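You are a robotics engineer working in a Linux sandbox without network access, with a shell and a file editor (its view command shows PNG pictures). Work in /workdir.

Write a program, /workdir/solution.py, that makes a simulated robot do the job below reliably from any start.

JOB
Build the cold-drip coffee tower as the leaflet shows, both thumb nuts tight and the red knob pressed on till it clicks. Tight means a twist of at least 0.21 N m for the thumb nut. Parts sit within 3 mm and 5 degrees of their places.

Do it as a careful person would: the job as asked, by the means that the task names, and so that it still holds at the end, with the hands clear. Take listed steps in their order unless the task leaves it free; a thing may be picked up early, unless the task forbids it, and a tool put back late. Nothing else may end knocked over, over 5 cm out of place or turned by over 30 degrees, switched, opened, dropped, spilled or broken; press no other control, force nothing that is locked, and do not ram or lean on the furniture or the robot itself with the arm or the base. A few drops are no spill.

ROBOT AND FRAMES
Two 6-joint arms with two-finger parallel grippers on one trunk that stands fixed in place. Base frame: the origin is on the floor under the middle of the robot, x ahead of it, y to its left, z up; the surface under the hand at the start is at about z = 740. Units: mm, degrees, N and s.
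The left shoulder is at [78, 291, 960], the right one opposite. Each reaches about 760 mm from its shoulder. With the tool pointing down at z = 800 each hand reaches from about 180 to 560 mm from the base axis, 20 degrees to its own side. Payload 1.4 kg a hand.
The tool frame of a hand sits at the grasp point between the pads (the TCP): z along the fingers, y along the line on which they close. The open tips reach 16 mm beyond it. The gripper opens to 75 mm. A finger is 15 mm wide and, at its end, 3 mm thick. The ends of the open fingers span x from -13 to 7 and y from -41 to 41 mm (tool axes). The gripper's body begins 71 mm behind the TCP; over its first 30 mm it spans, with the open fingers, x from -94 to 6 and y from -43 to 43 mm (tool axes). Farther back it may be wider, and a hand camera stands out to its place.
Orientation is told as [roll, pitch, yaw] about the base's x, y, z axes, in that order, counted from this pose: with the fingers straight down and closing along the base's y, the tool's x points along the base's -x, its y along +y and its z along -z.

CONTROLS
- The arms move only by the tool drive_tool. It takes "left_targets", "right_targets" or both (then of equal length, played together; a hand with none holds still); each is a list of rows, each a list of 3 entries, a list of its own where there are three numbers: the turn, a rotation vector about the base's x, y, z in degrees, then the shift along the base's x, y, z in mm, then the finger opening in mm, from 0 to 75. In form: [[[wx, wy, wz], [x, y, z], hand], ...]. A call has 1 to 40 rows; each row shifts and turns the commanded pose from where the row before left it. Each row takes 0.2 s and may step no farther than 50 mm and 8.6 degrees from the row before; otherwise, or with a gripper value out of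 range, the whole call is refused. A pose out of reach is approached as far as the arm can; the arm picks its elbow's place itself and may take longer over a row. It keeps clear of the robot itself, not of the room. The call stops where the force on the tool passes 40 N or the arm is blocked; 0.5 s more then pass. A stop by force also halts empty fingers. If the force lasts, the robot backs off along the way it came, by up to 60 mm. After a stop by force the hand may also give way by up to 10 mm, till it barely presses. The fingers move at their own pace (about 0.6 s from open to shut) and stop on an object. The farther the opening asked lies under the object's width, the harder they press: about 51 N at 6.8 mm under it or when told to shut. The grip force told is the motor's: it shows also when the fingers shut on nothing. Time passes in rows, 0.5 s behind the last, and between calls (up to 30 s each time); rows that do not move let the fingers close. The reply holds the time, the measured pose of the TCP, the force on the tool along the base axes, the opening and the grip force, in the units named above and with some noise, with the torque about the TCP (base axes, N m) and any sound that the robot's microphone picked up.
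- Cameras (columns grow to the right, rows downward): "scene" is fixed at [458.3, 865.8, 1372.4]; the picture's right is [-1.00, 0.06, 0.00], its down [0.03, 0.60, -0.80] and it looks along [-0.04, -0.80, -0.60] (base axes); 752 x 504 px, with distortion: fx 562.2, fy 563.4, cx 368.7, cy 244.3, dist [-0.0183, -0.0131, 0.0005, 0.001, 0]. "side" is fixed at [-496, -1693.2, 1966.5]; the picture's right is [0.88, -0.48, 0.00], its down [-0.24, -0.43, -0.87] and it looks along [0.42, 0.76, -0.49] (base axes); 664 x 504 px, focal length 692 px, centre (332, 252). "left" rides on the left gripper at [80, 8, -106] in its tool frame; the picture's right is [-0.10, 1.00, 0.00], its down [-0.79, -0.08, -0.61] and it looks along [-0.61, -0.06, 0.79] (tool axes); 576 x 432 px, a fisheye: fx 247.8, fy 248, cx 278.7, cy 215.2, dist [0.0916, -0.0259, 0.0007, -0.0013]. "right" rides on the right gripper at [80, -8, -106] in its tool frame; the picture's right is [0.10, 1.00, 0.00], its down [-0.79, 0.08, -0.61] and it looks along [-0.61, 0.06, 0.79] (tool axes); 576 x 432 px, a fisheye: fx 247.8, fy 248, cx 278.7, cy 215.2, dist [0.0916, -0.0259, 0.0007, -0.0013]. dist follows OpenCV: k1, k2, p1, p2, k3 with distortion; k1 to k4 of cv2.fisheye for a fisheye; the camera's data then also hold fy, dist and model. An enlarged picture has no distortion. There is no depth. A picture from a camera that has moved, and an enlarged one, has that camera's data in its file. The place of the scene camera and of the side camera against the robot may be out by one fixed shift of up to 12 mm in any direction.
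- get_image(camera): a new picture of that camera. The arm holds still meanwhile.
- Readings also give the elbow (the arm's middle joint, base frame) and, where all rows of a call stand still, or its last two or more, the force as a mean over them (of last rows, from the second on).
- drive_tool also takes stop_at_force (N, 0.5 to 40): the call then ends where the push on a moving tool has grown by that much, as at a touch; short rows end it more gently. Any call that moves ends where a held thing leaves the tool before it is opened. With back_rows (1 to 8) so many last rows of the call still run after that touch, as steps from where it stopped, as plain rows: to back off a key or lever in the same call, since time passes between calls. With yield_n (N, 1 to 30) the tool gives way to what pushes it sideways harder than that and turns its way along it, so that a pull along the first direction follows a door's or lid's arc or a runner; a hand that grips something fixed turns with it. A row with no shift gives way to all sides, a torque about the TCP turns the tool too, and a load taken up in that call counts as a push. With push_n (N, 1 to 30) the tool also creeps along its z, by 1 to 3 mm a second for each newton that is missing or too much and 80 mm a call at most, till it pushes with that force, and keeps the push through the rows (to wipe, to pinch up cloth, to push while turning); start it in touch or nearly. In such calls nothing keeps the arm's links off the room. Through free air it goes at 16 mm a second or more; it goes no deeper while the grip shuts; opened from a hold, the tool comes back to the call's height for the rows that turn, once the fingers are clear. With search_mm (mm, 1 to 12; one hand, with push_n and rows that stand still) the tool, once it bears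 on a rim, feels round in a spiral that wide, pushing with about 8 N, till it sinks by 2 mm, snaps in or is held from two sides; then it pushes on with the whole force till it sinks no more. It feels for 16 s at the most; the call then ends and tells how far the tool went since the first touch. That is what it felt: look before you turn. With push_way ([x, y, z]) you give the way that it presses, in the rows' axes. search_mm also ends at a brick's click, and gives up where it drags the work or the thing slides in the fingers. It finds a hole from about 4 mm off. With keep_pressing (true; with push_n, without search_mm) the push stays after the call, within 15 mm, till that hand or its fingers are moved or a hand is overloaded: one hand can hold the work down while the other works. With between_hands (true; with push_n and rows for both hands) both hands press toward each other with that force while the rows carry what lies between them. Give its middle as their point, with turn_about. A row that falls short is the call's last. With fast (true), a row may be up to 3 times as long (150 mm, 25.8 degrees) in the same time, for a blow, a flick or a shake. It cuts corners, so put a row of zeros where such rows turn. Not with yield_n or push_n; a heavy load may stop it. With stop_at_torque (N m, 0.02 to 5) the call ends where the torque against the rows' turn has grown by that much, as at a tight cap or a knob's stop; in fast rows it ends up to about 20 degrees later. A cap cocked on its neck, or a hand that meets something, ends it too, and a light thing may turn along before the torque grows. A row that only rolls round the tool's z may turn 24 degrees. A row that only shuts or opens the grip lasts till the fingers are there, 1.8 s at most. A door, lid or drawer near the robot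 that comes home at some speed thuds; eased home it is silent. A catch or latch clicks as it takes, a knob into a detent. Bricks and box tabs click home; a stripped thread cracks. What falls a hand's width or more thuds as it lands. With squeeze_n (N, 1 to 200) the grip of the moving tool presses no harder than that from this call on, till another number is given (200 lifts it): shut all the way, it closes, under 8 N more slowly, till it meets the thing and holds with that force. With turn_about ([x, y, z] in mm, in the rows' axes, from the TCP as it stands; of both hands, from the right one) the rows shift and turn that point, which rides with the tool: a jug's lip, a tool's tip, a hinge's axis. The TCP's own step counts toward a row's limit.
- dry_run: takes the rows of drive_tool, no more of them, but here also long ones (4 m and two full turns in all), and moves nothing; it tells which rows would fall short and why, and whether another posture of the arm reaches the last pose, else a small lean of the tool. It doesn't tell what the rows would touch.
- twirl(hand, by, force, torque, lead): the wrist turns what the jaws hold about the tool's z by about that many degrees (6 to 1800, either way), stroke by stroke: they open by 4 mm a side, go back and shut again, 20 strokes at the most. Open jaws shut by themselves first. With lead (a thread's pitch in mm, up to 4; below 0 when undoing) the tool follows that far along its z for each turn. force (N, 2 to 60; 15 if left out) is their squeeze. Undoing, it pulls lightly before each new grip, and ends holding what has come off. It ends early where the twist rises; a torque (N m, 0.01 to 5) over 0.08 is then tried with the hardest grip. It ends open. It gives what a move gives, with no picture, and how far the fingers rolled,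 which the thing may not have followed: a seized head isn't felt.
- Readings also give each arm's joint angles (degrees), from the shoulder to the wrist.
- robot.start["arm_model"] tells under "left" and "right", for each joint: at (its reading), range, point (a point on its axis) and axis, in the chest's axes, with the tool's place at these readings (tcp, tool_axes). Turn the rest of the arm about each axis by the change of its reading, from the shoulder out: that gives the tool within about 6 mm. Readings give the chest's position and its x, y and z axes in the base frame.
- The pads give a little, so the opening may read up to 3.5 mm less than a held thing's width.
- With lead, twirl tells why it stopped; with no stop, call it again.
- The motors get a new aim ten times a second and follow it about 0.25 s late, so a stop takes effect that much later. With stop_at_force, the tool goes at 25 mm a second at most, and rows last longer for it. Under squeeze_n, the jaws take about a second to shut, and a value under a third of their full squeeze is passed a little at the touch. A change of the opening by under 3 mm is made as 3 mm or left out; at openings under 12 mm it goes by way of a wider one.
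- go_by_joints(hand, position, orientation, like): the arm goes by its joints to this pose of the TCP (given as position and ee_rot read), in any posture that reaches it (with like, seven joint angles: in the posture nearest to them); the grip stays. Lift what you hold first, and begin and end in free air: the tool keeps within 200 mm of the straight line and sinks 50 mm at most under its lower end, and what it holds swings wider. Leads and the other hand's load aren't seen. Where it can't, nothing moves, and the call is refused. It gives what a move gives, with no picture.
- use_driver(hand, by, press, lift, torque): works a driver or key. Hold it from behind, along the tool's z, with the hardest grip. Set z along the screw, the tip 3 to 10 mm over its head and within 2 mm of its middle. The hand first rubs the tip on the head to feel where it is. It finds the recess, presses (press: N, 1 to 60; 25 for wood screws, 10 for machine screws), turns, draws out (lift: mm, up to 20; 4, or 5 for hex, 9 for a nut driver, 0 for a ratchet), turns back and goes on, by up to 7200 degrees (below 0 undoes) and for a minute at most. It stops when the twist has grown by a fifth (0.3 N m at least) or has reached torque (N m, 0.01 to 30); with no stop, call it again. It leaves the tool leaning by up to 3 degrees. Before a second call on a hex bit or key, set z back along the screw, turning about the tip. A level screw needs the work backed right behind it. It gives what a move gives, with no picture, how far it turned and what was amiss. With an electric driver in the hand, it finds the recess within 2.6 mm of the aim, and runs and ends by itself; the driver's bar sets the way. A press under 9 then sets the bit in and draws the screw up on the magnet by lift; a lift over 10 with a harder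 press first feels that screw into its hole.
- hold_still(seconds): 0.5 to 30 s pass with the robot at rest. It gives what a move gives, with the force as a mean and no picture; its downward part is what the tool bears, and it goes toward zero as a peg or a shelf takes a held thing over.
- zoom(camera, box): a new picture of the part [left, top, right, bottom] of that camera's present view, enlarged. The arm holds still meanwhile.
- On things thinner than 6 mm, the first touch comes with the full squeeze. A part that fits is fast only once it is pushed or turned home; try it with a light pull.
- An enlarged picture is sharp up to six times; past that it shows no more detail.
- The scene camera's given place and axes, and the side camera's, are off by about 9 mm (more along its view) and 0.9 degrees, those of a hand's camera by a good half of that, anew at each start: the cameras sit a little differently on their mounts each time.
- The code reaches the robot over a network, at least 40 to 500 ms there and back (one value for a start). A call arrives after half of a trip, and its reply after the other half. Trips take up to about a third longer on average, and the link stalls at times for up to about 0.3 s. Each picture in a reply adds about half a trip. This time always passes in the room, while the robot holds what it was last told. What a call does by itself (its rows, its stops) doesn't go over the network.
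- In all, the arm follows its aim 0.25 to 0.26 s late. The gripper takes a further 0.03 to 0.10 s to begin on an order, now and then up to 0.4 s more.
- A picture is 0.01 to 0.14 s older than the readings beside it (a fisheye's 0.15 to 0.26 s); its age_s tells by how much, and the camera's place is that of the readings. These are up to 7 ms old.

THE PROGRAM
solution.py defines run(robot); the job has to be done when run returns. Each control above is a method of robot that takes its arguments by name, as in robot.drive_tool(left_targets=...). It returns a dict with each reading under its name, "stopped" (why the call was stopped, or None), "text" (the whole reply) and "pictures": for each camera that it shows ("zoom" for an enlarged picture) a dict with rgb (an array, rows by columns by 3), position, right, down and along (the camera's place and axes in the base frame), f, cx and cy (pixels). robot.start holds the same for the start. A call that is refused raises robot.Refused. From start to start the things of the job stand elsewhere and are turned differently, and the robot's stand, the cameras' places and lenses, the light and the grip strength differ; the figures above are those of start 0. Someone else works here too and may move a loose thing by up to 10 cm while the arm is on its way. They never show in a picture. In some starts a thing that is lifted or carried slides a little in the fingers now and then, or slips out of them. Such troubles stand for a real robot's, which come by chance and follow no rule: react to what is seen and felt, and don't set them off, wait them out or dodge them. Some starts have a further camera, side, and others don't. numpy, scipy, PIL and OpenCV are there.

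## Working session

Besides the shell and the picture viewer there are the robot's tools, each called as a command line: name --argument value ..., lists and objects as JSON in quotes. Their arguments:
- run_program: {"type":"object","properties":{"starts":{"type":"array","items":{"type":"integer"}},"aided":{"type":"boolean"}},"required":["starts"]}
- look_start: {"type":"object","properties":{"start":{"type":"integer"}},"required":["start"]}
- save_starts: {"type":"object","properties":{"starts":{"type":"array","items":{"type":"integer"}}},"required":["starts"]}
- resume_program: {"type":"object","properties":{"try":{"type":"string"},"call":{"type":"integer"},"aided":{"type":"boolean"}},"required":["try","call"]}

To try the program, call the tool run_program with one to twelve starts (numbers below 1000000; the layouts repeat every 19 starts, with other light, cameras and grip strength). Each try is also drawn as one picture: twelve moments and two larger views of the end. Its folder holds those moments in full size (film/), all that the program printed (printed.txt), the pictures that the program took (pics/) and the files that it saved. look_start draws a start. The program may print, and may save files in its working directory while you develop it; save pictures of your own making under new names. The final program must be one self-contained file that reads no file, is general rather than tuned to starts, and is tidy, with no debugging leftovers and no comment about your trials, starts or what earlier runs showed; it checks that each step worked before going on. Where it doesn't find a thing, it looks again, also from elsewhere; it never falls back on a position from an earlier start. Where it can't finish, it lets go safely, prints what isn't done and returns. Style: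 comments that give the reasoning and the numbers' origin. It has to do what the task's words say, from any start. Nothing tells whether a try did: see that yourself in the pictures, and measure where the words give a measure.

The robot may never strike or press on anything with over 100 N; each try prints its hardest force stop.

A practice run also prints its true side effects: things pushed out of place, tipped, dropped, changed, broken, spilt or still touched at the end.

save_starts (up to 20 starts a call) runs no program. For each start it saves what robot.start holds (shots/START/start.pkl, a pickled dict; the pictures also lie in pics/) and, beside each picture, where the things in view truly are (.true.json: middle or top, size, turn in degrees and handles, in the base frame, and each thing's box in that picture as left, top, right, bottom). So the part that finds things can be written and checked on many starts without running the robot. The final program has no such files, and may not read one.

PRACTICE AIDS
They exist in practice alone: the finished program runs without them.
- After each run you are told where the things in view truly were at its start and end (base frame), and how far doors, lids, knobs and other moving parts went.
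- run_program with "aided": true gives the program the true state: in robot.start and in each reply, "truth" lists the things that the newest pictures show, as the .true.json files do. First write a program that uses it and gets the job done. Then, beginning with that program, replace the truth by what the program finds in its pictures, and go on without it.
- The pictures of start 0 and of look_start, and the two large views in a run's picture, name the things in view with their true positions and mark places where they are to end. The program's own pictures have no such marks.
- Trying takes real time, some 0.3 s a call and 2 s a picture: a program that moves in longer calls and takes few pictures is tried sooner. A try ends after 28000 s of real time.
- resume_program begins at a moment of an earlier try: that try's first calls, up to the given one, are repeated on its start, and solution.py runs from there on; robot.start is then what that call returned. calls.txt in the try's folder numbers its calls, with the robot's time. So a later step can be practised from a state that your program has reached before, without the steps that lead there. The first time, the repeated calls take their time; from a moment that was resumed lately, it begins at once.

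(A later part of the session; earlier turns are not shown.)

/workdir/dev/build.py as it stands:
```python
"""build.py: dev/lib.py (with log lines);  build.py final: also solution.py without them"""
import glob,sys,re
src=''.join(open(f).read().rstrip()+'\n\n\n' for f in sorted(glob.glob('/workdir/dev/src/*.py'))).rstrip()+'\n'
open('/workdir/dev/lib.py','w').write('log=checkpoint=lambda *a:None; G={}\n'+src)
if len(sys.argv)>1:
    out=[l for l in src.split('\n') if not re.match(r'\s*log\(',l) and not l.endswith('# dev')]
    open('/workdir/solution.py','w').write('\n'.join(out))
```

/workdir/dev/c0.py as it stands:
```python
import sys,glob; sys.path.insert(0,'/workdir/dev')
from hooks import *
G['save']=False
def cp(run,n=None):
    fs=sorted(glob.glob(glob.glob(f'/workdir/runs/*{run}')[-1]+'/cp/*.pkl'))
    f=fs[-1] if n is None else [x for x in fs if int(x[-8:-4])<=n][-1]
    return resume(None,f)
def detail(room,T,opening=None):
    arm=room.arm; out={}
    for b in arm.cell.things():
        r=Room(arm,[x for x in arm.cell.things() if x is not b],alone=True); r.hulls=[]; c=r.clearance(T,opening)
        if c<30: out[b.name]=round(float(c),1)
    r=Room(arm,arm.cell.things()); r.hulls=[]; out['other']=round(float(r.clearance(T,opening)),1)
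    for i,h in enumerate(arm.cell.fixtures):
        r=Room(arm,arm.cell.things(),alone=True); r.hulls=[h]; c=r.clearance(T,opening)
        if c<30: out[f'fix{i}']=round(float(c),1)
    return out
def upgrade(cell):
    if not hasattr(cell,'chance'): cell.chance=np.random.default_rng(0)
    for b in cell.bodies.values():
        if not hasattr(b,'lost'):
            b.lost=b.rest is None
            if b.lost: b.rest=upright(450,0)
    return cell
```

```bash
cd /workdir; cat dev/src/72_looking.py dev/src/75_hands.py
```

```text
# ---------------------------------------------------------------------------
# Getting about, and looking
# ---------------------------------------------------------------------------

def park(arm):
    """Take the arm high up on its own side."""
    for margin in (18, 8):
        for x, y, z in ((290, 400, 1040), (260, 450, 1050), (380, 420, 1060), (300, 300, 1100)):
            place = np.array([x, arm.sign * y, z])
            T = pose(place, attitude(arm.bearing(place), 30))
            if gap(arm.pose(), T)[0] < 30 or (Room(arm).rate([T]) > 15 and arm.cell.travel(arm, T, margin)):
                return


def bring(arm, T, *later):
    """Take the arm to T, slowly if the way is narrow. The other arm makes way for that, and for the later poses."""
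    other = arm.cell.other(arm)
    if min(ball_gap(arm.balls(each), other.balls()) for each in (T, *later)) < 15:
        park(other)
    if not arm.cell.travel(arm, T):
        park(other)
        if not any(arm.cell.travel(arm, T, margin) for margin in (18, 10, 5)):
            raise Trouble(f"the {arm.side} arm finds no way")


def watch(arm, points, busy=(), first=None, distances=(210, 280, 360), dips=(12, 28, 45), blocked=1):
    """Take the arm to where its camera has a clear view of the points. Returns whether it got there.

    The other hand will pass through the busy poses. A camera tells little along its line of sight,
    so if a first one looks from a given place, this one should look across that line. At most the
    share blocked of the points may be hidden.
    """
    cell, target = arm.cell, points.mean(axis=0)
    worker, room = cell.other(arm), Room(arm)
    room.balls = np.vstack([room.balls] + [worker.balls(T) for T in busy])
    poses = [arm.vantage(target, arm.bearing(target) + turn, dip, distance)
             for turn in range(-60, 61, 15) for dip in dips for distance in distances]
    here, options = arm.pose(), []
    for T in [here] * bool(busy) + poses:
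        camera = T @ arm.camera.relative()
        eye, angles = camera[:3, 3], arm.solve(T)
        # The fingers fill the view from 30 degrees off the tool's z on.
        local = (target - eye) @ T[:3, :3]
        if arm.leeway(angles) > 6 and -0.5 < local[0] / local[2] < 0.1 and abs(local[1]) < 0.4 * local[2]:
            along = 1 if first is None else unit((target - first)[:2]) @ unit((target - eye)[:2])
            score = 5 * np.sqrt(1.001 - along ** 2) - np.linalg.norm(target - eye) / 70 - abs(angles[4]) / 60
            hidden = cell.hidden(points, eye, arm, fingers=False).mean()
            options += [(score - 10 * hidden + 0.7 * (T is here), T)] * bool(hidden <= blocked)
    options = (T for _, T in sorted(options, key=lambda option: -option[0]) if room.clearance(T) > 14)
    options = list(itertools.islice(options, 4))
    return any(T is here or cell.travel(arm, T, margin) for margin in (18, 9) for T in options)


def look(cell, points, **ranges):
    """An enlarged view of the points by the nearer hand, or else by the other; None if neither gets one."""
    for arm in sorted(cell.arms, key=lambda arm: -arm.sign * points[:, 1].mean()):
        park(cell.other(arm))
        if watch(arm, points, blocked=0.6, **ranges):
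            return cell.closeup(arm, points)
    return None


def confirm(arm, body, doubt=3):
    """Measure afresh a thing that the hand is close to. Returns False if it is not about there."""
    doubts = [functools.partial(body.root().doubt, shift, shift / 2) for shift in (doubt, 10)]
    return arm.cell.remeasure(arm.cell.closeup(arm, body.bounds(15)), body, doubts, 0.55)


def measure_held(view, body, doubt):
    """Measure a held part. Carrying lets it slide in the fingers by some millimetres and degrees at times."""
    doubts = [functools.partial(body.doubt_grip, shift, 1.5 * shift) for shift in (doubt, 5, 10)]
    return body.parent.cell.remeasure(view, body, doubts, 0.42)


def grounds(cell, body, view, centre, reach, pitch):
    """A grid of the points round the centre on which the body could rest in sight: on the top, or on a slab."""
    line = np.arange(-reach, reach + 1, pitch)
    grid = centre[:2] + np.stack(np.meshgrid(line, line), axis=-1).reshape(-1, 2)
    others = [other for other in cell.things() if other is not body and other.kind != "leaflet"]
    free = np.all([other.distance(grid) > 0 for other in others if not other.shape.slab], axis=0)
    free &= cell.on_top(grid, -5)
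    layers = [(free & (other.distance(grid) == 0), other.pose()[2, 3] + other.shape.slab[2])
              for other in others if other.shape.slab]
    layers.append((free & ~np.any([mask for mask, _ in layers], axis=0), TABLE))
    points = np.vstack([np.pad(grid[mask], ((0, 0), (0, 1)), constant_values=z) for mask, z in layers])
    camera, tops = view.camera.pose(), points + (0, 0, min(body.shape.height, 2 * body.shape.radius) - 1)
    shown = view.lens.shows(carry(inverse(camera), points), 12)
    return points[shown & ~cell.hidden(tops, camera[:3, 3], view.camera.parent, body)]


def blank_known(cell, view):
    """Wipe from the view the edges within 4 mm of those of the known things, which could pass for a lost one."""
    for body in cell.things():
        T = inverse(view.camera.pose()) @ body.pose()
        points = body.shape.edges(inverse(T)[:3, 3], 3)[0]
        if body.kind == "leaflet":      # its foot and the frame printed along it
            points = np.vstack([np.linspace((x, -210, 0), (x, 210, 0), 140) for x in (-3, 3, 9)])
        points = carry(T, points)
        for point in points[view.lens.shows(points)]:
            radius = int(4 * view.lens.focal[0] / np.linalg.norm(point))
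            cv2.circle(view.field, view.lens.pixels(point).astype(int), radius, (0, 0), -1)


def sightings(cell, body, view, centre, reach, pitch, slanted=False):
    """For each way in which the body can rest, its two likeliest poses near the centre: as score and pose, best first.

    The score is the agreement of its edges with the picture's, times the likeness of its colour.
    """
    shape = body.shape
    back, wood, places = inverse(view.camera.pose()), wood_tint(view), grounds(cell, body, view, centre, reach, pitch)
    if wood is None or len(places) == 0:
        return []
    origins, tints = carry(back, places).astype(np.float32)[:, None], tint(view.image()) - wood
    blur = 0.7 * pitch * view.lens.focal[0] / np.linalg.norm(carry(back, centre))

    def drawn(T, points):
        return view.lens.pixels(origins + (carry(T, points) @ back[:3, :3].T).astype(np.float32))

    def rate(T):
        seen = back @ shifted(T, (*centre[:2], TABLE))
        _, rings, colour, spread = SIGNS[body.kind] if shape.shown(T) is shape else LYING_CARAFE
        marks = np.vstack([ring(*each, count=8) for each in rings])
        points, ways = shape.shown(T).edges(inverse(seen)[:3, 3], 3 + shape.extent / 10)
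        scores = np.maximum(view.agreement(drawn(T, points), view.draw(seen, points, ways)[1], blur), 0).mean(axis=1)
        # Light falls differently on a fallen part, so its colour may stray farther than the signs allow.
        scores *= likeness(sample(tints, drawn(T, marks)).mean(axis=1), colour, 1.5 * np.array(spread))
        if body.kind == "valve":        # only its black tip tells which way round it lies
            foot, top = sample(tints, drawn(T, [(0, 0, 6), (0, 0, 92)]))[..., 0].T
            scores *= 1 + np.clip(top - foot, -0.3, 0.3)
        return scores

    found = []
    for lean, spin in shape.slants if slanted else [(lean, 0) for lean in shape.leans]:
        span = 180 if (shape.slab or body.kind in ("long", "short")) and not slanted else 360
        yaws = np.arange(0, span, min(100 * pitch / shape.extent, 15)) if lean % 180 or shape.slab else (0,)
        poses = [upright(0, 0, yaw, 0) @ shape.resting(lean, spin) for yaw in yaws]
        scores = np.array([rate(T) for T in poses])
        for _ in range(2):
            turn, place = np.unravel_index(scores.argmax(), scores.shape)
            found.append((scores[turn, place], shifted(poses[turn], places[place])))
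            # From one side, a part on a slab looks much like one on the top behind it, so each level gets its turn.
            scores[:, np.linalg.norm((places - places[place]) * (1, 1, 5), axis=1) < 30] = 0
    return sorted(found, key=lambda each: -each[0])


def slanting(body):
    return min(abs(lean - lean_of(body.pose())) for lean in body.shape.leans) > 0.5


def suppose(body, T, shift):
    """Put the body at a sighting, with doubts that reach half way to the next lean that was tried."""
    body.put(None, T, np.zeros(6))
    body.doubt(shift, *((2 * shift, 3, 6) if slanting(body) else
                        (2 * shift, 1.5, 4) if body.fallen() else (shift, 0.3, 0.3)))


def examine(cell, body, T):
    """Look at a sighting from close by and from two sides, and put the body there if it fits both views."""
    suppose(body, T, 3)
    centre, points, views, poses, eye = body.middle(), body.bounds(25), [], [], None
    others = [other for other in cell.things() if other is not body and other.kind != "leaflet"]
    propped = body.name in STEPS and any(other.distance(centre[:2]) < body.shape.extent for other in others)
    for _ in range(2):
        view = look(cell, points, first=eye, distances=(230, 280, 340), dips=(32, 45))
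        if view:
            eye = view.camera.pose()[:3, 3]
            found = sightings(cell, body, view, centre, 30, 1.5)
            found += sightings(cell, body, view, centre, 30, 2.5, slanted=True)[:5] if propped else []
            poses += [T for score, T in found if score > 0.12]
            views.append(view)
    checkpoint(cell, 'examine', (body, views, centre))  # dev
    poses = [T for T in poses if all(gap(other.pose(), T)[0] > 16 for other in others if other.kind == body.kind)]

    def rating(T):
        """Of two poses that both fit, the one that explains more edges is the true one. A slant is freer to fit."""
        suppose(body, T, 2.5)
        fits = [cell.compare(view, body) for view in views]
        log('examine', body.name, T[:3, 3], round(lean_of(T)), [fit and (round(fit.quality, 2), fit.count, round(fit.share, 1), round(fit.surprise, 1)) for fit in fits])
        if all(fit and fit.share > 0.4 and fit.surprise < 4 for fit in fits):
            return sum(fit.count * (fit.quality - 0.6 - 0.06 * slanting(body)) for fit in fits)
        return 0

    reads = {arm: arm.read for arm in cell.arms}
    best, T = max(((rating(T), T) for T in poses), key=lambda each: each[0], default=(0, T))
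    suppose(body, T, 2.5)
    seen = best > 0 and all(cell.measure(view, body, least=0.55) for view in views)
    cell.recall(reads)
    if not seen:
        body.lose()
    return seen


def seek(cell, body):
    """Look for a lost thing round its last known place, from two sides, and then all over the top.

    Clear sightings are examined at once, and faint ones when nothing better has turned up.
    """
    last, pending, tried = body.pose()[:2, 3], [], []
    spots = [np.array([x, y]) for x in (290, 480, 650) for y in (-490, -300, -100, 100, 300, 490)]
    spots = sorted((spot for spot in spots if cell.on_top(spot, -90)), key=lambda spot: np.linalg.norm(spot - last))
    for count, spot in enumerate([last, last, *spots]):
        centre = np.r_[spot, TABLE + body.shape.height / 2]
        view = look(cell, ring(140, 0) + centre, distances=(330, 400), dips=(45, 55) if count % 2 else (60, 70))
        checkpoint(cell, 'seek', (body, view, centre))  # dev
        if view:
            blank_known(cell, view)
            pending = sorted(pending + sightings(cell, body, view, centre, 130, 3), key=lambda each: -each[0])
        least = 0.12 if count in (1, len(spots) + 1) else 0.22
        for score, T in pending[:4 * (count + 1)]:
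            middle = carry(T, (0, 0, body.shape.height / 2))
            if score > least and all(np.linalg.norm((middle - place)[:2]) > 22 for place in tried):
                log('sighting', body.name, T[:3, 3], round(lean_of(T)), round(score, 2))
                tried.append(middle)
                if examine(cell, body, T):
                    log('found', body.name, body.middle(), round(lean_of(body.pose())))
                    return
    raise Trouble(f"the {body.kind} is not to be found")
# ---------------------------------------------------------------------------
# Taking and setting down
# ---------------------------------------------------------------------------

SQUEEZE = 40    # N; ample for parts of 100 g at most
HARDEST = 200   # lifts the limit on the squeeze
GUARD = 14      # N; a careful move ends at this push, which is just over the joints' friction


def grasp(arm, body, grip, hold, way):
    """Close in on a part and grip it. hold is the tool's pose in the part's axes, and way leads there from the hand."""
    def off(distance):
        return shifted(body.pose() @ hold, -distance * unit(way))

    def give_up(reason):
        arm.jaws(gaping(grip))
        arm.trust()
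        arm.go(start)
        if not isinstance(body.parent, Arm):
            body.lose()
        raise Trouble(reason)

    start, planned = arm.pose(), body.pose()
    arm.jaws(gaping(grip))
    if not confirm(arm, body):
        give_up(f"the {body.kind} is not where it was")
    if gap(planned, body.pose())[0] > 20:
        raise Trouble(f"the {body.kind} has been moved")
    arm.settle(off(np.linalg.norm(way)), within=3)
    arm.trust()
    if arm.go(off(8), stop_at_force=GUARD)["stopped"] or not confirm(arm, body, 1) or gap(arm.pose(), off(8))[0] > 20:
        give_up(f"the fingers did not get round the {body.kind}")
    arm.settle(off(8))
    for _ in range(3):
        miss = off(0)[:3, 3] - arm.pose()[:3, 3]
        log('take miss', miss)
        if np.linalg.norm(miss) < 1.2:
            break
        arm.nudge(miss)
    slip = twist_between(arm.pose(), off(0))
    arm.grip = grip
    arm.jaws(0, squeeze_n=SQUEEZE)
    log('closed', arm.width, slip)
    if not arm.holds():
        give_up(f"the fingers did not close well on the {body.kind}")
    # The jaws centre the part and square it, so only the error in the plane of the pads remains.
    arm.held = body
    body.put(arm, nudged(np.eye(4), slip * (1, 0, 1, 0, 1, 0)) @ inverse(hold), [0.25, 0.25, 0.25, 0.4, 0.4, 0.4])
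    body.doubt_grip(1, 1.5)


def take(arm, body, grip, heading, footing=None):
    """Grip a part from above and lift it clear. A grip that is meant for a fallen part goes by a footing."""
    T, lift = grip.tool(body.pose() if footing is None else footing, heading), lift_of(body, grip)
    hold = inverse(body.pose()) @ T
    bring(arm, grip.lifted(T, lift), T)
    grasp(arm, body, grip, hold, (T - grip.lifted(T, lift))[:3, 3])
    arm.trust()
    arm.go(grip.lifted(arm.pose(), lift), step=10)


def check_grip(arm):
    """Measure how the carried part now lies in the fingers."""
    if not measure_held(arm.cell.closeup(arm, arm.held.bounds(15)), arm.held, 3):
        raise Trouble(f"the {arm.held.kind} is not as it should be in the fingers")


def release(arm, parent, rest, sigma, rise):
    """Open by a little, leave the part at this rest, and lift the hand off the way it came down."""
    body, arm.held = arm.held, None
    arm.jaws(min(OPEN, arm.grip.width + (4 if body.kind == "carafe" else 7)))      # the rods leave little room
    body.put(parent, rest, sigma)
    arm.trust()
    arm.go(arm.grip.lifted(arm.pose(), rise), step=10, rest=0)


def set_down(arm, goal, heading):
    """Stand the held part on the table."""
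    body, lift = arm.held, lift_of(arm.held, arm.grip)

    def over(height):
        return arm.grip.lifted(arm.placing(goal, heading), height)

    bring(arm, over(lift), over(0))
    measure_held(arm.cell.closeup(arm, body.bounds(15)), body, 3)
    arm.settle(over(lift), within=3)
    arm.trust()
    if not arm.go(over(8), step=12, stop_at_force=GUARD)["stopped"]:
        arm.settle(over(8))
        arm.nudge((0, 0, -11), stop_at_force=6)
    log('set down at', body.pose()[:3, 3], lean_of(body.pose()))
    T = body.pose()
    release(arm, None, upright(*T[:2, 3], yaw_of(T)), ON_TABLE * 2, lift)
    if not confirm(arm, body):
        body.lose()
        raise Trouble(f"the {body.kind} does not stand where it was put")


def put_aside(arm):
    """Stand the held part on a free spot, where it can be gripped afresh."""
    body, grip = arm.held, arm.grip
    room = Room(arm, [body], alone=True)
    for goal in free_spots(arm.cell, body, (420, arm.sign * 120), ()):
        heading = stance(room, grip, goal, lift_of(body, grip), gaping(grip))[1]
        if heading is not None:
            return set_down(arm, goal, heading)
    raise Trouble(f"there is no room to put the {body.kind} down")


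def hand_over(giver):
    """Pass the held part to the other hand, which takes it by a usual grip."""
    cell, body, taker = giver.cell, giver.held, giver.cell.other(giver)
    T, grip, hold = meeting(giver)
    log('meeting', T[:3, 3], giver.solve(T), grip, taker.solve(T @ body.relative() @ hold))
    bring(giver, T)
    check_grip(giver)
    taker.jaws(gaping(grip))
    taking = body.pose() @ hold
    if not any(cell.travel(taker, taking @ pose((0, 0, -STANDOFF)), margin) for margin in (18, 8)):
        raise Trouble(f"the {taker.side} arm finds no way")
    grasp(taker, body, grip, hold, STANDOFF * taking[:3, 2])
    giver.held = None
    giver.jaws(min(OPEN, giver.grip.width + 8))
    giver.trust()
    giver.go(giver.pose() @ pose((0, 0, -STANDOFF)), step=8)
    check_grip(taker)


def pick_up(cell, body):
    """Stand a fallen part up by a usual grip, or take it as it lies, so that the other hand can get such a grip.

    Where something is in the way, it is tried nearer to its ends and from a little aside.
    """
    if relocate(cell, body):
        return
    T, waist = body.pose(), body.shape.waist
    for roll, share in itertools.product((0, 18, -18), (0, 0.25, -0.25)):
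        options, footing = [], nudged(T, (0, 0, share * (waist.z1 - waist.z0), 0, 0, roll)) @ inverse(T) @ body.footing()
        for arm, grip in itertools.product(cell.arms, fallen_grips(body)):
            room = Room(arm, [body], alone=True)
            for heading in grip.headings(footing):
                score, _ = stance(room, grip, footing, lift_of(body, grip), gaping(grip), [heading])
                options += [(score, arm, grip, heading)] * bool(np.isfinite(score))
        for _, arm, grip, heading in sorted(options, key=lambda option: -option[0])[:8]:
            if second_holds(grip, inverse(grip.tool(footing, heading)) @ T, body):
                log('pick up', body.name, arm.side, grip, heading, roll, share)
                return take(arm, body, grip, heading, footing)
    make_room(cell, body)


def relocate(cell, body, avoid=(), finish=None):
    """Move a part to a free spot. Returns False if there is no way to."""
    plan, goal = fetch_plan(Planner(cell, body), avoid, finish)
    if plan is None:
        return False
    log('relocate', body.name, body.pose()[:2, 3], goal[:2, 3], yaw_of(goal), plan.score, plan.arm.side, plan[2:])
    take(plan.arm, body, plan.grip, plan.take)
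    set_down(plan.arm, goal, plan.give)
    return True


def make_room(cell, body):
    """For a part that no hand can get at: move a loose one from beside it, the nearest that can be moved."""
    points = body.balls()[:, :2]
    loose = [other for other in cell.things() if other.name in STEPS and other.kind != "valve"
             and other is not body and other not in cell.tower() and not other.fallen()]
    gaps = {other: other.distance(points).min() for other in loose}
    around = [upright(*body.middle()[:2], yaw) for yaw in (0, 60, 120)]     # keeps 100 mm round it free
    if not any(relocate(cell, other, around) for other in sorted(loose, key=gaps.get) if gaps[other] < 70):
        raise Trouble(f"the {body.kind} is out of reach")


# ---------------------------------------------------------------------------
# Bringing the base to its site
# ---------------------------------------------------------------------------

def at_site(cell):
    T = cell.bodies["base"].pose()
    return (np.abs(T[:2, 3] - cell.site[:2, 3]) < 12).all() and abs(wrapped(yaw_of(T) - yaw_of(cell.site), 180)) < 6


def skim(cell, holds):
    """Carry the gripped base along these tool poses, 6 mm over the top so that it cannot fall, and stand it down.

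    Its weight bends the soft wrists, which would swing the slab by up to 30 mm. So the aims lead
    by what the readings show to be missing, till the top takes the weight again.
    """
    ways, leads = {}, {arm: 0 for arm in cell.arms}
    for arm, poses in holds.items():
        arm.trust()
        offset = arm.angles - arm.solve(poses[0])       # how the grip differs from the plan; it fades on the way
        ways[arm] = np.array([arm.solve(raised(T, 6)) for T in poses]) + np.linspace(offset, 0, len(poses))
    for _ in range(4):
        cell.drive({arm: between(arm.aim, arm.chain.tool(way[0] + leads[arm]), 5, 3) for arm, way in ways.items()})
        leads = {arm: leads[arm] + way[0] - arm.angles for arm, way in ways.items()}
        log('lead', [(twist_between(arm.chain.tool(way[0]), arm.read), arm.force) for arm, way in ways.items()])
    cell.drive({arm: [arm.chain.tool(angles + leads[arm]) for angles in way] for arm, way in ways.items()})
    log('carried', leads.values(), [twist_between(arm.chain.tool(way[-1]), arm.read) for arm, way in ways.items()])
    cell.drive({arm: arm.line(poses[-1], 3) for arm, poses in holds.items()})
    log('stood', [twist_between(poses[-1], arm.pose()) for arm, poses in holds.items()])


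def move_base(cell):
    """Clear the base's way, take it by both rods and carry it to its site."""
    base = cell.bodies["base"]
    while (found := base_way(cell))[1]:
        way, parts = found
        if not any(relocate(cell, body, way) for body in sorted(parts, key=lambda body: -body.shape.height)):
            make_room(cell, parts[0])
    holds = rod_holds(cell, found[0])
    if holds is None:
        raise Trouble("the base is out of reach")

    def both(poses, **options):
        for arm in cell.arms:
            arm.trust()
        return cell.drive({arm: [arm.chain.tool(arm.solve(T)) for T in poses(arm)] for arm in cell.arms}, **options)

    def behind(T):
        """30 mm back from the rod, level."""
        return shifted(T, -30 * unit(T[:3, 2] * (1, 1, 0)))

    def confirm_base(doubt):
        if not any([confirm(arm, base, doubt) for arm in cell.arms]):
            base.lose()
            raise Trouble("the base is not where it was")

    planned = base.pose()
    for arm in cell.arms:
        arm.opening = 34
        bring(arm, behind(holds[arm][0]))
    confirm_base(3)
    if gap(planned, base.pose())[0] > 15:
        raise Trouble("the base has been moved")
    change = base.pose() @ inverse(planned)
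    for _ in range(2):
        both(lambda arm: between(arm.pose(), change @ holds[arm][0], 10, 6))
    for arm in cell.arms:
        cell.measure(cell.closeup(arm, carry(arm.pose(), ring(40, 0))), base)
    change = base.pose() @ inverse(planned)
    for arm in cell.arms:
        arm.settle(change @ holds[arm][0])
        arm.opening = 0
    cell.drive({arm: [arm.aim] for arm in cell.arms}, rest=6, squeeze_n=20)
    log('rods', [arm.width for arm in cell.arms])
    if all(3 < arm.width < 11 for arm in cell.arms):
        skim(cell, holds)
        rods = [carry(arm.pose(), PADS)[:2] for arm in cell.arms]
        x, y = rods[0] - rods[1]
        log('moved', rods, [arm.width for arm in cell.arms])
        base.put(None, upright(*np.mean(rods, axis=0), np.degrees(np.arctan2(y, x))), ON_TABLE * (4, 4, 1, 1, 1, 3))
    for arm in cell.arms:
        arm.opening = 34
    cell.drive({arm: [arm.aim] for arm in cell.arms})
    both(lambda arm: between(arm.pose(), behind(arm.pose()), 10, 6))
    confirm_base(1)
    if not at_site(cell):
        raise Trouble("the base is not at its site")
```

```bash
cd /workdir; cat dev/src/80_tower.py
```

```text
# ---------------------------------------------------------------------------
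# Putting parts on the tower. The fits leave half a millimetre and the chamfers
# catch one more, so each entry is steered by both hands' cameras.
# ---------------------------------------------------------------------------

def measure_tower(cell, view, but=None):
    """Fit the tower as one piece. A poor fit may be the camera's fault, or the tower may have been shoved."""
    if view is None:
        return False
    base = cell.bodies["base"]
    parts = [body for body in cell.tower() if body.kind not in ("base", "mesh") and body is not but]
    shifts = ((base, 0), (view.camera.parent, 4), (base, 4), (base, 15))
    return cell.remeasure(view, base, [functools.partial(who.doubt, mm, mm / 2) for who, mm in shifts], 0.5, parts)


class Fitting:
    """The held part on its way down through its gates."""

    DRIVEN = False      # whether the part needs more than its weight to go home
    ENTERED = 4         # mm under a gate at which the part is surely in; a rod's tip tapers over 3

    def __init__(self, arm, heading):
        self.arm, self.cell, self.body, self.heading = arm, arm.cell, arm.held, heading
        self.step, self.base = STEPS[self.body.name], arm.cell.bodies["base"]
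        self.support = self.cell.bodies[self.step.gates[0][0]]
        self.waiting = self.tool(self.step.gates[0][1] + 20)

    def withdraw(self):
        """Lift the hand straight up, to where it waited over the first gate."""
        arm = self.arm
        arm.trust()
        arm.go(raised(arm.pose(), max(self.waiting[2, 3] - arm.pose()[2, 3], 0)), step=10, stop_at_force=GUARD)

    def axis(self, height):
        """The point, at this height over the table, on the axis of what the part is to go on or in."""
        foot = STEPS[self.support.name].foot if self.support is not self.base else 0
        return carry(self.support.pose(), (self.step.x, 0, height - foot))

    def place(self, height):
        """The part's pose with its foot at this height on the axis."""
        return pose(self.axis(height), self.base.pose()[:3, :3])

    def tool(self, height):
        return self.arm.placing(self.place(height), self.heading)

    def foot(self):
        return self.body.pose()[:3, 3]

    def height(self):
        return (self.foot() - self.axis(0))[2]

    def frame(self, gate, wide=True):
        """Points round the gate and the part over it. A wide frame takes in both rods, as one alone is ambiguous."""
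        radius, top = max(self.body.shape.radius + 8, 35), min(self.body.shape.height + 10, 70)
        rods = carry(self.base.pose(), rectangle(-ROD - 10, ROD + 10, -5, 5, min(gate, ROD_TOP) - 25))
        return np.vstack([ring(radius, z) + self.axis(gate) for z in (-25, 5, top)] + [rods] * wide)

    def inspect(self, gate, doubt=0.7):
        """Measure the part against the tower with both cameras."""
        self.base.doubt(0.6, 0.4)
        seen = False
        for arm in (self.cell.other(self.arm), self.arm):
            view = self.cell.closeup(arm, np.vstack([self.frame(gate, arm is not self.arm), self.body.bounds(5)]))
            if measure_tower(self.cell, view):
                if self.support is not self.base:
                    self.cell.measure(view, self.support, most=4)
                seen |= measure_held(view, self.body, 0 if seen else doubt)
        log('inspect', self.foot() - self.axis(gate), 'lean', round(lean_of(self.body.pose()), 1), 'yaw', wrapped(yaw_of(self.body.pose()) - yaw_of(self.base.pose()), 180).round(1))
        if not seen:
            raise Trouble(f"the {self.body.kind} is not as it should be in the fingers")

    def centre(self, target):
        """Bring the foot to this point. Each small move ends a little off by chance, so it may take a few."""
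        for _ in range(5):
            miss = target - self.foot()
            if np.linalg.norm(miss * (1, 1, 0.3)) < 0.5:
                return
            self.arm.nudge(miss * 0.8, self.foot())
            log('centre', self.foot() - target)

    def square(self, gate):
        """Bring the part upright just over the gate, as the cameras see it. A degree moves a shelf's holes by 1 mm."""
        limit = 0.5 if self.body.shape.slab else 1.3
        for count in range(3):
            distance, angle = gap(self.arm.pose(), self.tool(gate + 4))
            if distance < 4 and angle < limit + 0.3 * count:
                break
            self.arm.settle(self.tool(gate + 4), within=min(limit, 1), tries=2)
            self.inspect(gate)

    def enter(self, gate):
        """Take the foot through a gate. A part that lands on the rim is lifted again, never forced.

        The fits may err the same way each time, so further tries sway ever wider on their way down.
        A shelf has to find two holes at once, so it is also turned to and fro.
        """
        arm, enough = self.arm, min(self.ENTERED, max(2.2, gate - self.step.foot - 2))
        for count in range(8):
            if self.has_slid():
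                raise Trouble(f"the {self.body.kind} has slid in the fingers")
            self.square(gate)
            self.centre(self.axis(gate + 2))
            way = self.axis(gate - enough - 3) - self.foot()
            if count or self.body.shape.slab:
                arm.wriggle(way, self.foot(), min(1.5 + 0.3 * count, 3), 3.5 * bool(self.body.shape.slab))
            else:
                arm.nudge(way, self.foot(), stop_at_force=GUARD)
            log('down', self.foot() - self.axis(gate), self.arm.force)
            self.inspect(gate)
            depth = gate - self.height()
            if depth > enough and np.linalg.norm(self.foot() - self.axis(gate - depth)) < 4:
                return
            arm.nudge((0, 0, enough + 7), self.foot())
            self.inspect(gate)
        raise Trouble(f"the {self.body.kind} does not go in")

    def lower(self, height):
        """Go on down what guides the part, to this height.

        It has to be upright before it gets deep, or it jams. A jam bends the soft wrist and tips the tower
        well before the force shows it. So the hand goes down in stages, and back again if it lags in one.
        """
        arm = self.arm
        for _ in range(3):
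            arm.trust()
            levels = np.linspace(self.height(), height, int(abs(self.height() - height) / 5) + 2)[1:]
            path = [arm.chain.tool(arm.solve(self.tool(level))) for level in levels]
            path[:1] = between(arm.aim, path[0], 5, 1.5)
            for first in range(0, len(path), 3):
                start = arm.aim
                stopped = self.cell.drive({arm: path[first:first + 3]}, stop_at_force=GUARD)["stopped"]
                log('lowering', self.foot() - self.axis(0), (arm.read - arm.aim)[:3, 3], arm.force)
                if (stopped or (arm.read - arm.aim)[2, 3] > 7) and self.height() > height + 2.5:
                    self.cell.drive({arm: between(arm.aim, start, 5, 6)})
                    raise Trouble(f"the {self.body.kind} sticks on its way down")
            if self.height() < height + 2.5:
                return

    def busy(self):
        """Poses that the working hand will pass through."""
        return [self.tool(height) for height in np.linspace(self.step.foot, self.step.gates[0][1] + 40, 4)]

    def post(self, gate, busy):
        """Send the other hand to watch the gate, or else out of the way."""
        other = self.cell.other(self.arm)
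        if not watch(other, self.frame(gate, False), busy, self.arm.camera.pose()[:3, 3]):
            log('no observer')
            park(other)

    def pass_gates(self):
        for count, (name, gate) in enumerate(self.step.gates):
            if count:
                self.lower(gate + 6)
            self.support = self.cell.bodies[name]
            self.post(gate, self.busy())
            self.inspect(gate, 2 if count else 4)
            self.enter(gate)

    def has_slid(self):
        """Whether the part has slid so far in the fingers that the hand lacks the room or the reach to bring it home.

        Each press on a rim turns it by a degree. The valve rod cannot be put down, but has ample room round it.
        """
        arm, heights = self.arm, np.linspace(self.step.foot + 4, self.step.gates[0][1] + 12, 8)
        poses, planned = [self.tool(z) for z in heights], [arm.grip.tool(self.place(z), self.heading) for z in heights]
        room = Room(arm, [self.body], alone=True)
        spare, meant = (min(room.clearance(T, arm.grip.width + 6) for T in each) for each in (poses, planned))
        stuck = spare < min(meant - 3, 0.5) or min(arm.leeway(arm.solve(T)) for T in poses) < 0
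        log('slid?', np.round(gap(poses[0], planned[0]), 1), round(spare, 1), round(meant, 1), stuck)
        return self.body.kind != "valve" and (stuck or max(gap(poses[0], planned[0])) > 12)

    def seat(self):
        """Lower the part till it rests."""
        self.lower(self.step.foot + 2)
        for _ in range(3):
            self.arm.nudge(self.axis(self.step.foot - 2) - self.foot(), self.foot(), stop_at_force=6)
            log('seated', self.foot() - self.axis(self.step.foot), self.arm.force)
            if self.height() < self.step.foot + 0.7:
                break

    def rest(self):
        """The part's place on its support."""
        return inverse(self.support.pose()) @ pose(self.axis(self.step.foot), self.support.pose()[:3, :3])

    def let_go(self):
        rise = max(self.step.gates[0][1] + 12 - self.step.foot, lift_of(self.body, self.arm.grip))
        self.base.doubt(0.5, 0.3)
        release(self.arm, self.support, self.rest(), np.full(6, 0.3), rise)

    def find(self):
        """Measure the loose part at its place with an open mind, if need be from a second side.

        It counts as lost if it is not about there.
        """
        cell, body, other, eye = self.cell, self.body, self.cell.other(self.arm), None
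        self.base.doubt(0.6, 0.4)
        for _ in range(2):
            body.put(self.support, self.rest(), [1.5, 1.5, 3, 3, 3, 1])
            watch(other, body.bounds(5), [self.arm.pose()], eye)
            seen, eye = False, other.camera.pose()[:3, 3]
            for arm in (other, self.arm):
                view = cell.closeup(arm, np.vstack([self.frame(self.step.foot, arm is other), body.bounds(5)]))
                seen |= measure_tower(cell, view, but=body) and cell.measure(view, body, least=0.5) > 0
            log('check', seen, twist_between(self.rest(), body.relative()), np.sqrt(np.diag(cell.belief.cov)[body.slot]))
            if seen and self.height() > self.step.foot - 3:     # a lower fit has taken the support for the part
                return True
        body.lose()
        return False

    def in_place(self):
        """The task's 3 mm and 5 degrees. What it sits in centres the part, so only height and lean can be wrong."""
        return self.height() < self.step.foot + 3 and lean_of(self.body.pose()) < 5

    def done(self):
        return self.find() and self.in_place()

    def regrip(self):
        """Take hold of the part again where it sits on the tower."""
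        arm, body = self.arm, self.body
        T, lift = arm.grip.tool(self.place(self.height()), self.heading), lift_of(body, arm.grip)
        arm.jaws(gaping(arm.grip))
        arm.trust()
        arm.go(raised(T, lift), step=10, stop_at_force=GUARD)
        grasp(arm, body, arm.grip, inverse(body.pose()) @ T, (0, 0, -lift))

    def complete(self):
        """Finish the step, with the part held over its first gate or already on the tower."""
        if self.arm.held:
            self.pass_gates()
        elif self.DRIVEN or not self.in_place():
            self.regrip()
        if self.arm.held:
            self.seat()
            self.let_go()
            if not self.done():
                raise Trouble(f"the {self.body.kind} does not sit in its place")
        # A seated part has less play than its measurement has error, and that error would bias all later fits.
        self.body.put(self.support, self.rest(), [0.4, 0.4, 0.3, 0.4, 0.4, 0.4])


class Screwing(Fitting):
    """A thumb nut. The strokes are the program's own, as only it knows where the tool's axis truly is."""

    DRIVEN = True
    ENTERED = 2.5
    LEAD = 1.25 / 360   # mm per degree of the M8 thread
    START = 219.5       # the nut drops to this height before its thread takes
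    FREE = 1950         # degrees that it surely turns freely, of the 2150 from there to the shelf
    TIGHT = 0.26        # N m; the task's 0.21 and 0.05 for the error of the readings. From 0.3 on the tower may spin.

    def __init__(self, arm, heading):
        super().__init__(arm, heading)
        room = Room(arm, [self.body], alone=True)

        def possible(heading):
            T = self.hand(heading, self.START)
            return arm.leeway(arm.solve(T)) > 1.2 and abs(arm.solve(T)[5]) < 110 and room.clearance(T, 38) > 2

        # A stroke runs clockwise seen from above, over 150 degrees at the most.
        first = last = heading
        for _ in range(30):
            first += 5 * (first - last < 150 and possible(first + 5))
            last -= 5 * (first - last < 150 and possible(last - 5))
        self.first, self.span = first, max(first - last, 30)
        self.turned, self.drag, self.twists = 0, [0.03], [0, 0]
        log('stroke', first, last)

    def hand(self, heading, height):
        return self.arm.grip.tool(pose(self.axis(height)), heading)

    def sweep(self, start, end, press=0.0, rest=3):
        """Turn the hand about the rod between two points of the stroke. Returns whether nothing stopped it."""
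        arm, turns = self.arm, np.linspace(start, end, int(abs(end - start) / 7.5) + 2)
        path = [arm.chain.tool(arm.solve(self.hand(self.first - turn, self.height() - press))) for turn in turns]
        reply = self.cell.drive({arm: between(arm.aim, path[0], 5, 6) + path[1:]}, rest)
        log('sweep', start, end, arm.force, arm.twist, arm.width)
        return not reply["stopped"]

    def go_back(self, end, turned):
        """Open at this point of the stroke, having turned so far; return to its beginning and measure the nut."""
        arm, cell = self.arm, self.cell
        height = max(min(self.height(), self.START) - turned * self.LEAD, self.step.foot)
        self.turned += turned
        arm.held = None
        arm.jaws(38)
        self.body.put(self.base, pose((self.step.x, 0, height)), [0.2, 0.2, 0.5, 0.3, 0.3, 0.1])
        arm.trust()
        self.sweep(end, 0)
        self.base.doubt(0.6, 0.4)
        for each in (cell.other(arm), arm):
            view = cell.closeup(each, self.frame(ROD_TOP, each is not arm))
            if measure_tower(cell, view):
                cell.measure(view, self.body, least=0.5)
        log('nut at', self.body.relative()[:3, 3], self.turned, yaw_of(self.base.pose()))
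        arm.settle(self.hand(self.first, self.height()), tries=2)

    def tight(self):
        """One reading of the twist scatters by 0.03 N m, so the two highest count."""
        return np.mean(sorted(self.twists)[-2:]) >= self.TIGHT

    def stroke(self, squeeze, step, patience):
        """Grip and turn by steps, till the twist has been up for so many of them. Returns whether it was."""
        arm, end, twists = self.arm, 0, [0]
        arm.jaws(0, squeeze_n=squeeze)
        if not arm.holds():
            arm.jaws(38)
            self.body.lose()
            raise Trouble("the nut is not on its rod")
        # A twist that falls again means that the pads slip or the tower spins.
        while end < self.span and sum(twist > 0.1 for twist in twists) < patience and twists[-1] > max(twists) - 0.1:
            # For a second after a turn, the wrist's own friction still shows in the twist.
            last, end = end, min(end + step, self.span)
            if not self.sweep(last, end, *((2.5, 8) if squeeze == HARDEST else (1, 3))):
                break
            twists.append(arm.twist - np.median(self.drag))
            if twists[-1] < 0.1:
                self.drag.append(arm.twist)
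            elif squeeze == HARDEST:
                self.twists.append(twists[-1])
                if self.tight():
                    break
        self.go_back(end, end)
        return max(twists) > 0.1

    def seat(self):
        """Run the nut down and tighten it. On the shelf, its twist grows by 0.017 N m per degree."""
        self.arm.nudge((0, 0, min(self.START - 1 - self.height(), 0)), self.foot(), stop_at_force=6)
        self.post(ROD_TOP, [self.hand(self.first - turn, self.START) for turn in np.linspace(0, self.span, 6)])
        self.go_back(self.first - self.heading, 0)
        while self.turned < 1.6 * self.FREE:
            # Pads that slip on a seated nut soon walk off it, so the steps are short where it may be home.
            near = self.turned + self.span > self.FREE or self.height() - self.span * self.LEAD < self.step.foot + 1
            if self.stroke(SQUEEZE, 20 if near else self.span, 1) and near:
                break
        for _ in range(5):
            self.stroke(HARDEST, 4, 6)
            log('twist', np.round(sorted(self.twists)[-3:], 2), self.body.relative()[2, 3])
            if self.tight():
                return
        raise Trouble("the nut does not come tight")

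    def let_go(self):
        self.arm.trust()
        self.arm.go(raised(self.arm.pose(), 30), step=10, rest=0)


class Pressing(Fitting):
    """The knob. It slides onto the valve rod freely but for the last 2 mm."""

    DRIVEN = True
    MOST = 33   # N; push fits need 30 at the most, and a call stops at 40

    def __init__(self, arm, heading):
        super().__init__(arm, heading)
        self.since = len(self.cell.sounds)

    def done(self):
        """The click is the proof. From then on the knob must not be lifted, as the valve rod would come along."""
        return any(word in sound for sound in self.cell.sounds[self.since:] for word in ("snap", "click"))

    def seat(self):
        arm = self.arm
        self.lower(self.step.foot + 3)
        eased = raised(arm.aim, -2.5)
        for _ in range(30):
            if self.done() or arm.force[2] > self.MOST:
                break
            # The soft arm turns part of a push aside, which could tip the tower, so it gives way to that.
            stopped = arm.nudge((*np.clip(0.4 * arm.force[:2], -1.5, 1.5), -2), self.foot(), rest=3)["stopped"]
            log('press', arm.force, self.height())
            if stopped:
                eased = arm.aim
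                break
        self.cell.drive({arm: between(arm.aim, eased, 5, 6)})


def way_onto(cell, name):
    """A step's place on the tower, and how high over it the part has to come in."""
    step = STEPS[name]
    return cell.bodies["base"].pose() @ pose((step.x, 0, step.foot)), step.gates[0][1] + 12 - step.foot


def mount_plan(cell, name):
    """The plan for this step, or None; and a function that plans it from any other start.

    Of two equal parts, the one that is easier to take gets the step's name.
    """
    (goal, rise), options = way_onto(cell, name), []
    for body in cell.things():
        if body.kind == cell.bodies[name].kind and body not in cell.tower():
            planner = Planner(cell, body)
            plan = planner.best(body.pose(), goal, rise)
            options.append((plan.score if plan else -gap(body.pose(), goal)[0], plan, planner))
    _, plan, planner = max(options, key=lambda option: option[0])
    cell.rename(planner.body, name)
    return plan, lambda start: planner.best(start, goal, rise)


def fetch(cell, name):
    """Get the step's part into a hand that can take it to its place. Returns that arm and its heading there."""
    for arm in cell.arms:
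        if arm.held:
            heading = stance(Room(arm, [arm.held], alone=True), arm.grip, *way_onto(cell, name), arm.grip.width + 6)[1]
            if heading is None:
                raise Trouble(f"the {arm.side} arm cannot take the {arm.held.kind} to its place")
            return arm, heading
    for _ in range(4):
        plan, finish = mount_plan(cell, name)
        if plan:
            log('plan', name, round(plan.score, 1), plan.arm.side, plan[2:])
            take(plan.arm, cell.bodies[name], plan.grip, plan.take)
            return plan.arm, plan.give
        if not relocate(cell, cell.bodies[name], finish=finish):
            make_room(cell, cell.bodies[name])
    raise Trouble(f"no arm can take the {cell.bodies[name].kind} to its place")


def mount(cell, name):
    """Put a part in its place. One that slips over the tower may well drop onto its place all the same."""
    arm, heading = fetch(cell, name)
    fitting = {"nut": Screwing, "knob": Pressing}.get(arm.held.kind, Fitting)(arm, heading)
    bring(arm, fitting.waiting, *fitting.busy())
    for tries_left in (2, 1, 0):
        try:
            return fitting.complete()
        except Trouble:
            log('TROUBLE fitting', __import__('sys').exception())
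            fitting.withdraw()
            if not tries_left or (arm.held and fitting.has_slid()) or (fitting.body.lost and not fitting.find()):
                raise


# ---------------------------------------------------------------------------
# The job
# ---------------------------------------------------------------------------

def free_hands(cell):
    """Stand any held part on the table, the right way up. The valve rod cannot stand, so it stays in the hand."""
    for arm in cell.arms:
        if arm.held and arm.grip not in usual_grips(arm.held):
            hand_over(arm)
    for arm in cell.arms:
        if arm.held and arm.held.kind != "valve":
            put_aside(arm)


def tidy(cell, name):
    """Before a step: find what is lost, right what has fallen, and have the bare base at its site."""
    free_hands(cell)
    for body in cell.bodies.values():
        if body.lost:
            seek(cell, body)
        for tries_left in range(6, -1, -1):
            if body.fallen() and (body.kind != "valve" or name == "valve"):
                if not tries_left:
                    raise Trouble(f"the {body.kind} cannot be stood up")
                pick_up(cell, body)
                free_hands(cell)
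    if len(cell.tower()) == 1 and not at_site(cell):
        move_base(cell)


def carry_out(cell, name):
    """Do one step. After a mishap, sort things out and begin it again, unless the same one keeps coming back."""
    mishaps = []
    while True:
        checkpoint(cell, name)  # dev
        try:
            tidy(cell, name)
            return mount(cell, name)
        except Trouble as trouble:
            log('TROUBLE', name, trouble)
            mishaps.append(str(trouble))
            if mishaps.count(str(trouble)) == 4 or len(mishaps) == 12 or cell.bodies[name] in cell.tower():
                raise


def clear_away(arm):
    """Take the hand out of the way. A part that it still holds is put aside, or at least lowered till it touches."""
    with contextlib.suppress(Trouble):
        if arm.held:
            put_aside(arm)
    with contextlib.suppress(Trouble):
        if arm.held:
            drop = arm.held.middle()[2] - TABLE
            arm.trust()
            arm.go(raised(arm.pose(), -drop), step=5, stop_at_force=6)
            release(arm, None, arm.held.pose(), ON_TABLE, drop)
        park(arm)


def run(robot):
    cell, steps = Cell(robot), list(STEPS)
    try:
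        survey(cell)
        while steps:
            carry_out(cell, steps[0])
            log('DONE', steps[0])
            steps.pop(0)
    except Trouble as trouble:
        print(f"Stopped: {trouble}. Not done: {', '.join(steps)}.")
    for arm in cell.arms:
        clear_away(arm)
```

```bash
cd /workdir; python3 dev/build.py; cd dev; python3 ex.py 045_start66:103 045_start60:65 2>&1 | tail -60
```

```text
045_start66:103 nut 2 [360.87 109.57 747.  ] [([358.0, 108.0, 747.0], 180)]
examine nut 2 [362.37 108.07 740.  ] 0 [(np.float64(0.89), np.int64(176), np.float64(1.0), np.float64(0.6)), (np.float64(0.85), np.int64(174), np.float64(1.0), np.float64(0.6))]
examine nut 2 [365.37 106.57 754.  ] 180 [(np.float64(0.68), np.int64(256), np.float64(1.0), np.float64(0.5)), (np.float64(0.71), np.int64(254), np.float64(1.0), np.float64(1.0))]
examine nut 2 [366.73 109.5  754.  ] 90 [(np.float64(0.35), np.int64(177), np.float64(1.0), np.float64(2.4)), (np.float64(0.35), np.int64(183), np.float64(1.0), np.float64(3.0))]
examine nut 2 [360.87 108.07 740.  ] 0 [(np.float64(0.89), np.int64(176), np.float64(1.0), np.float64(0.7)), (np.float64(0.85), np.int64(174), np.float64(1.0), np.float64(0.6))]
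examine nut 2 [363.87 109.57 754.  ] 180 [(np.float64(0.69), np.int64(259), np.float64(1.0), np.float64(0.8)), (np.float64(0.74), np.int64(253), np.float64(1.0), np.float64(0.6))]
examine nut 2 [363.96 109.89 754.  ] 90 [(np.float64(0.25), np.int64(205), np.float64(1.0), np.float64(4.0)), (np.float64(0.46), np.int64(176), np.float64(1.0), np.float64(1.0))]
  -> True [362.7  107.89 746.96] 0 0.8
045_start60:65 nut 2 [329.02  37.4  747.  ] [([283.0, 19.0, 747.0], 0)]
examine nut 2 [327.52  38.9  740.  ] 0 [(np.float64(0.82), np.int64(176), np.float64(1.0), np.float64(0.8)), (np.float64(0.87), np.int64(176), np.float64(1.0), np.float64(0.9))]
examine nut 2 [327.52  35.9  754.  ] 180 [(np.float64(0.81), np.int64(259), np.float64(1.0), np.float64(0.4)), (np.float64(0.74), np.int64(249), np.float64(1.0), np.float64(1.3))]
examine nut 2 [329.39  36.1  754.  ] 90 [(np.float64(0.37), np.int64(176), np.float64(1.0), np.float64(1.3)), (np.float64(0.31), np.int64(243), np.float64(1.0), np.float64(3.5))]
examine nut 2 [326.02  40.4  740.  ] 0 [(np.float64(0.8), np.int64(176), np.float64(1.0), np.float64(1.1)), (np.float64(0.86), np.int64(177), np.float64(1.0), np.float64(0.9))]
examine nut 2 [329.02  40.4  754.  ] 180 [(np.float64(0.8), np.int64(259), np.float64(1.0), np.float64(1.1)), (np.float64(0.76), np.int64(260), np.float64(1.0), np.float64(0.3))]
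examine nut 2 [330.46  39.99 754.  ] 90 [(np.float64(0.27), np.int64(242), np.float64(1.0), np.float64(4.2)), (np.float64(0.44), np.int64(176), np.float64(1.0), np.float64(1.3))]
  -> True [328.53  39.67 747.69] 180 0.7
```

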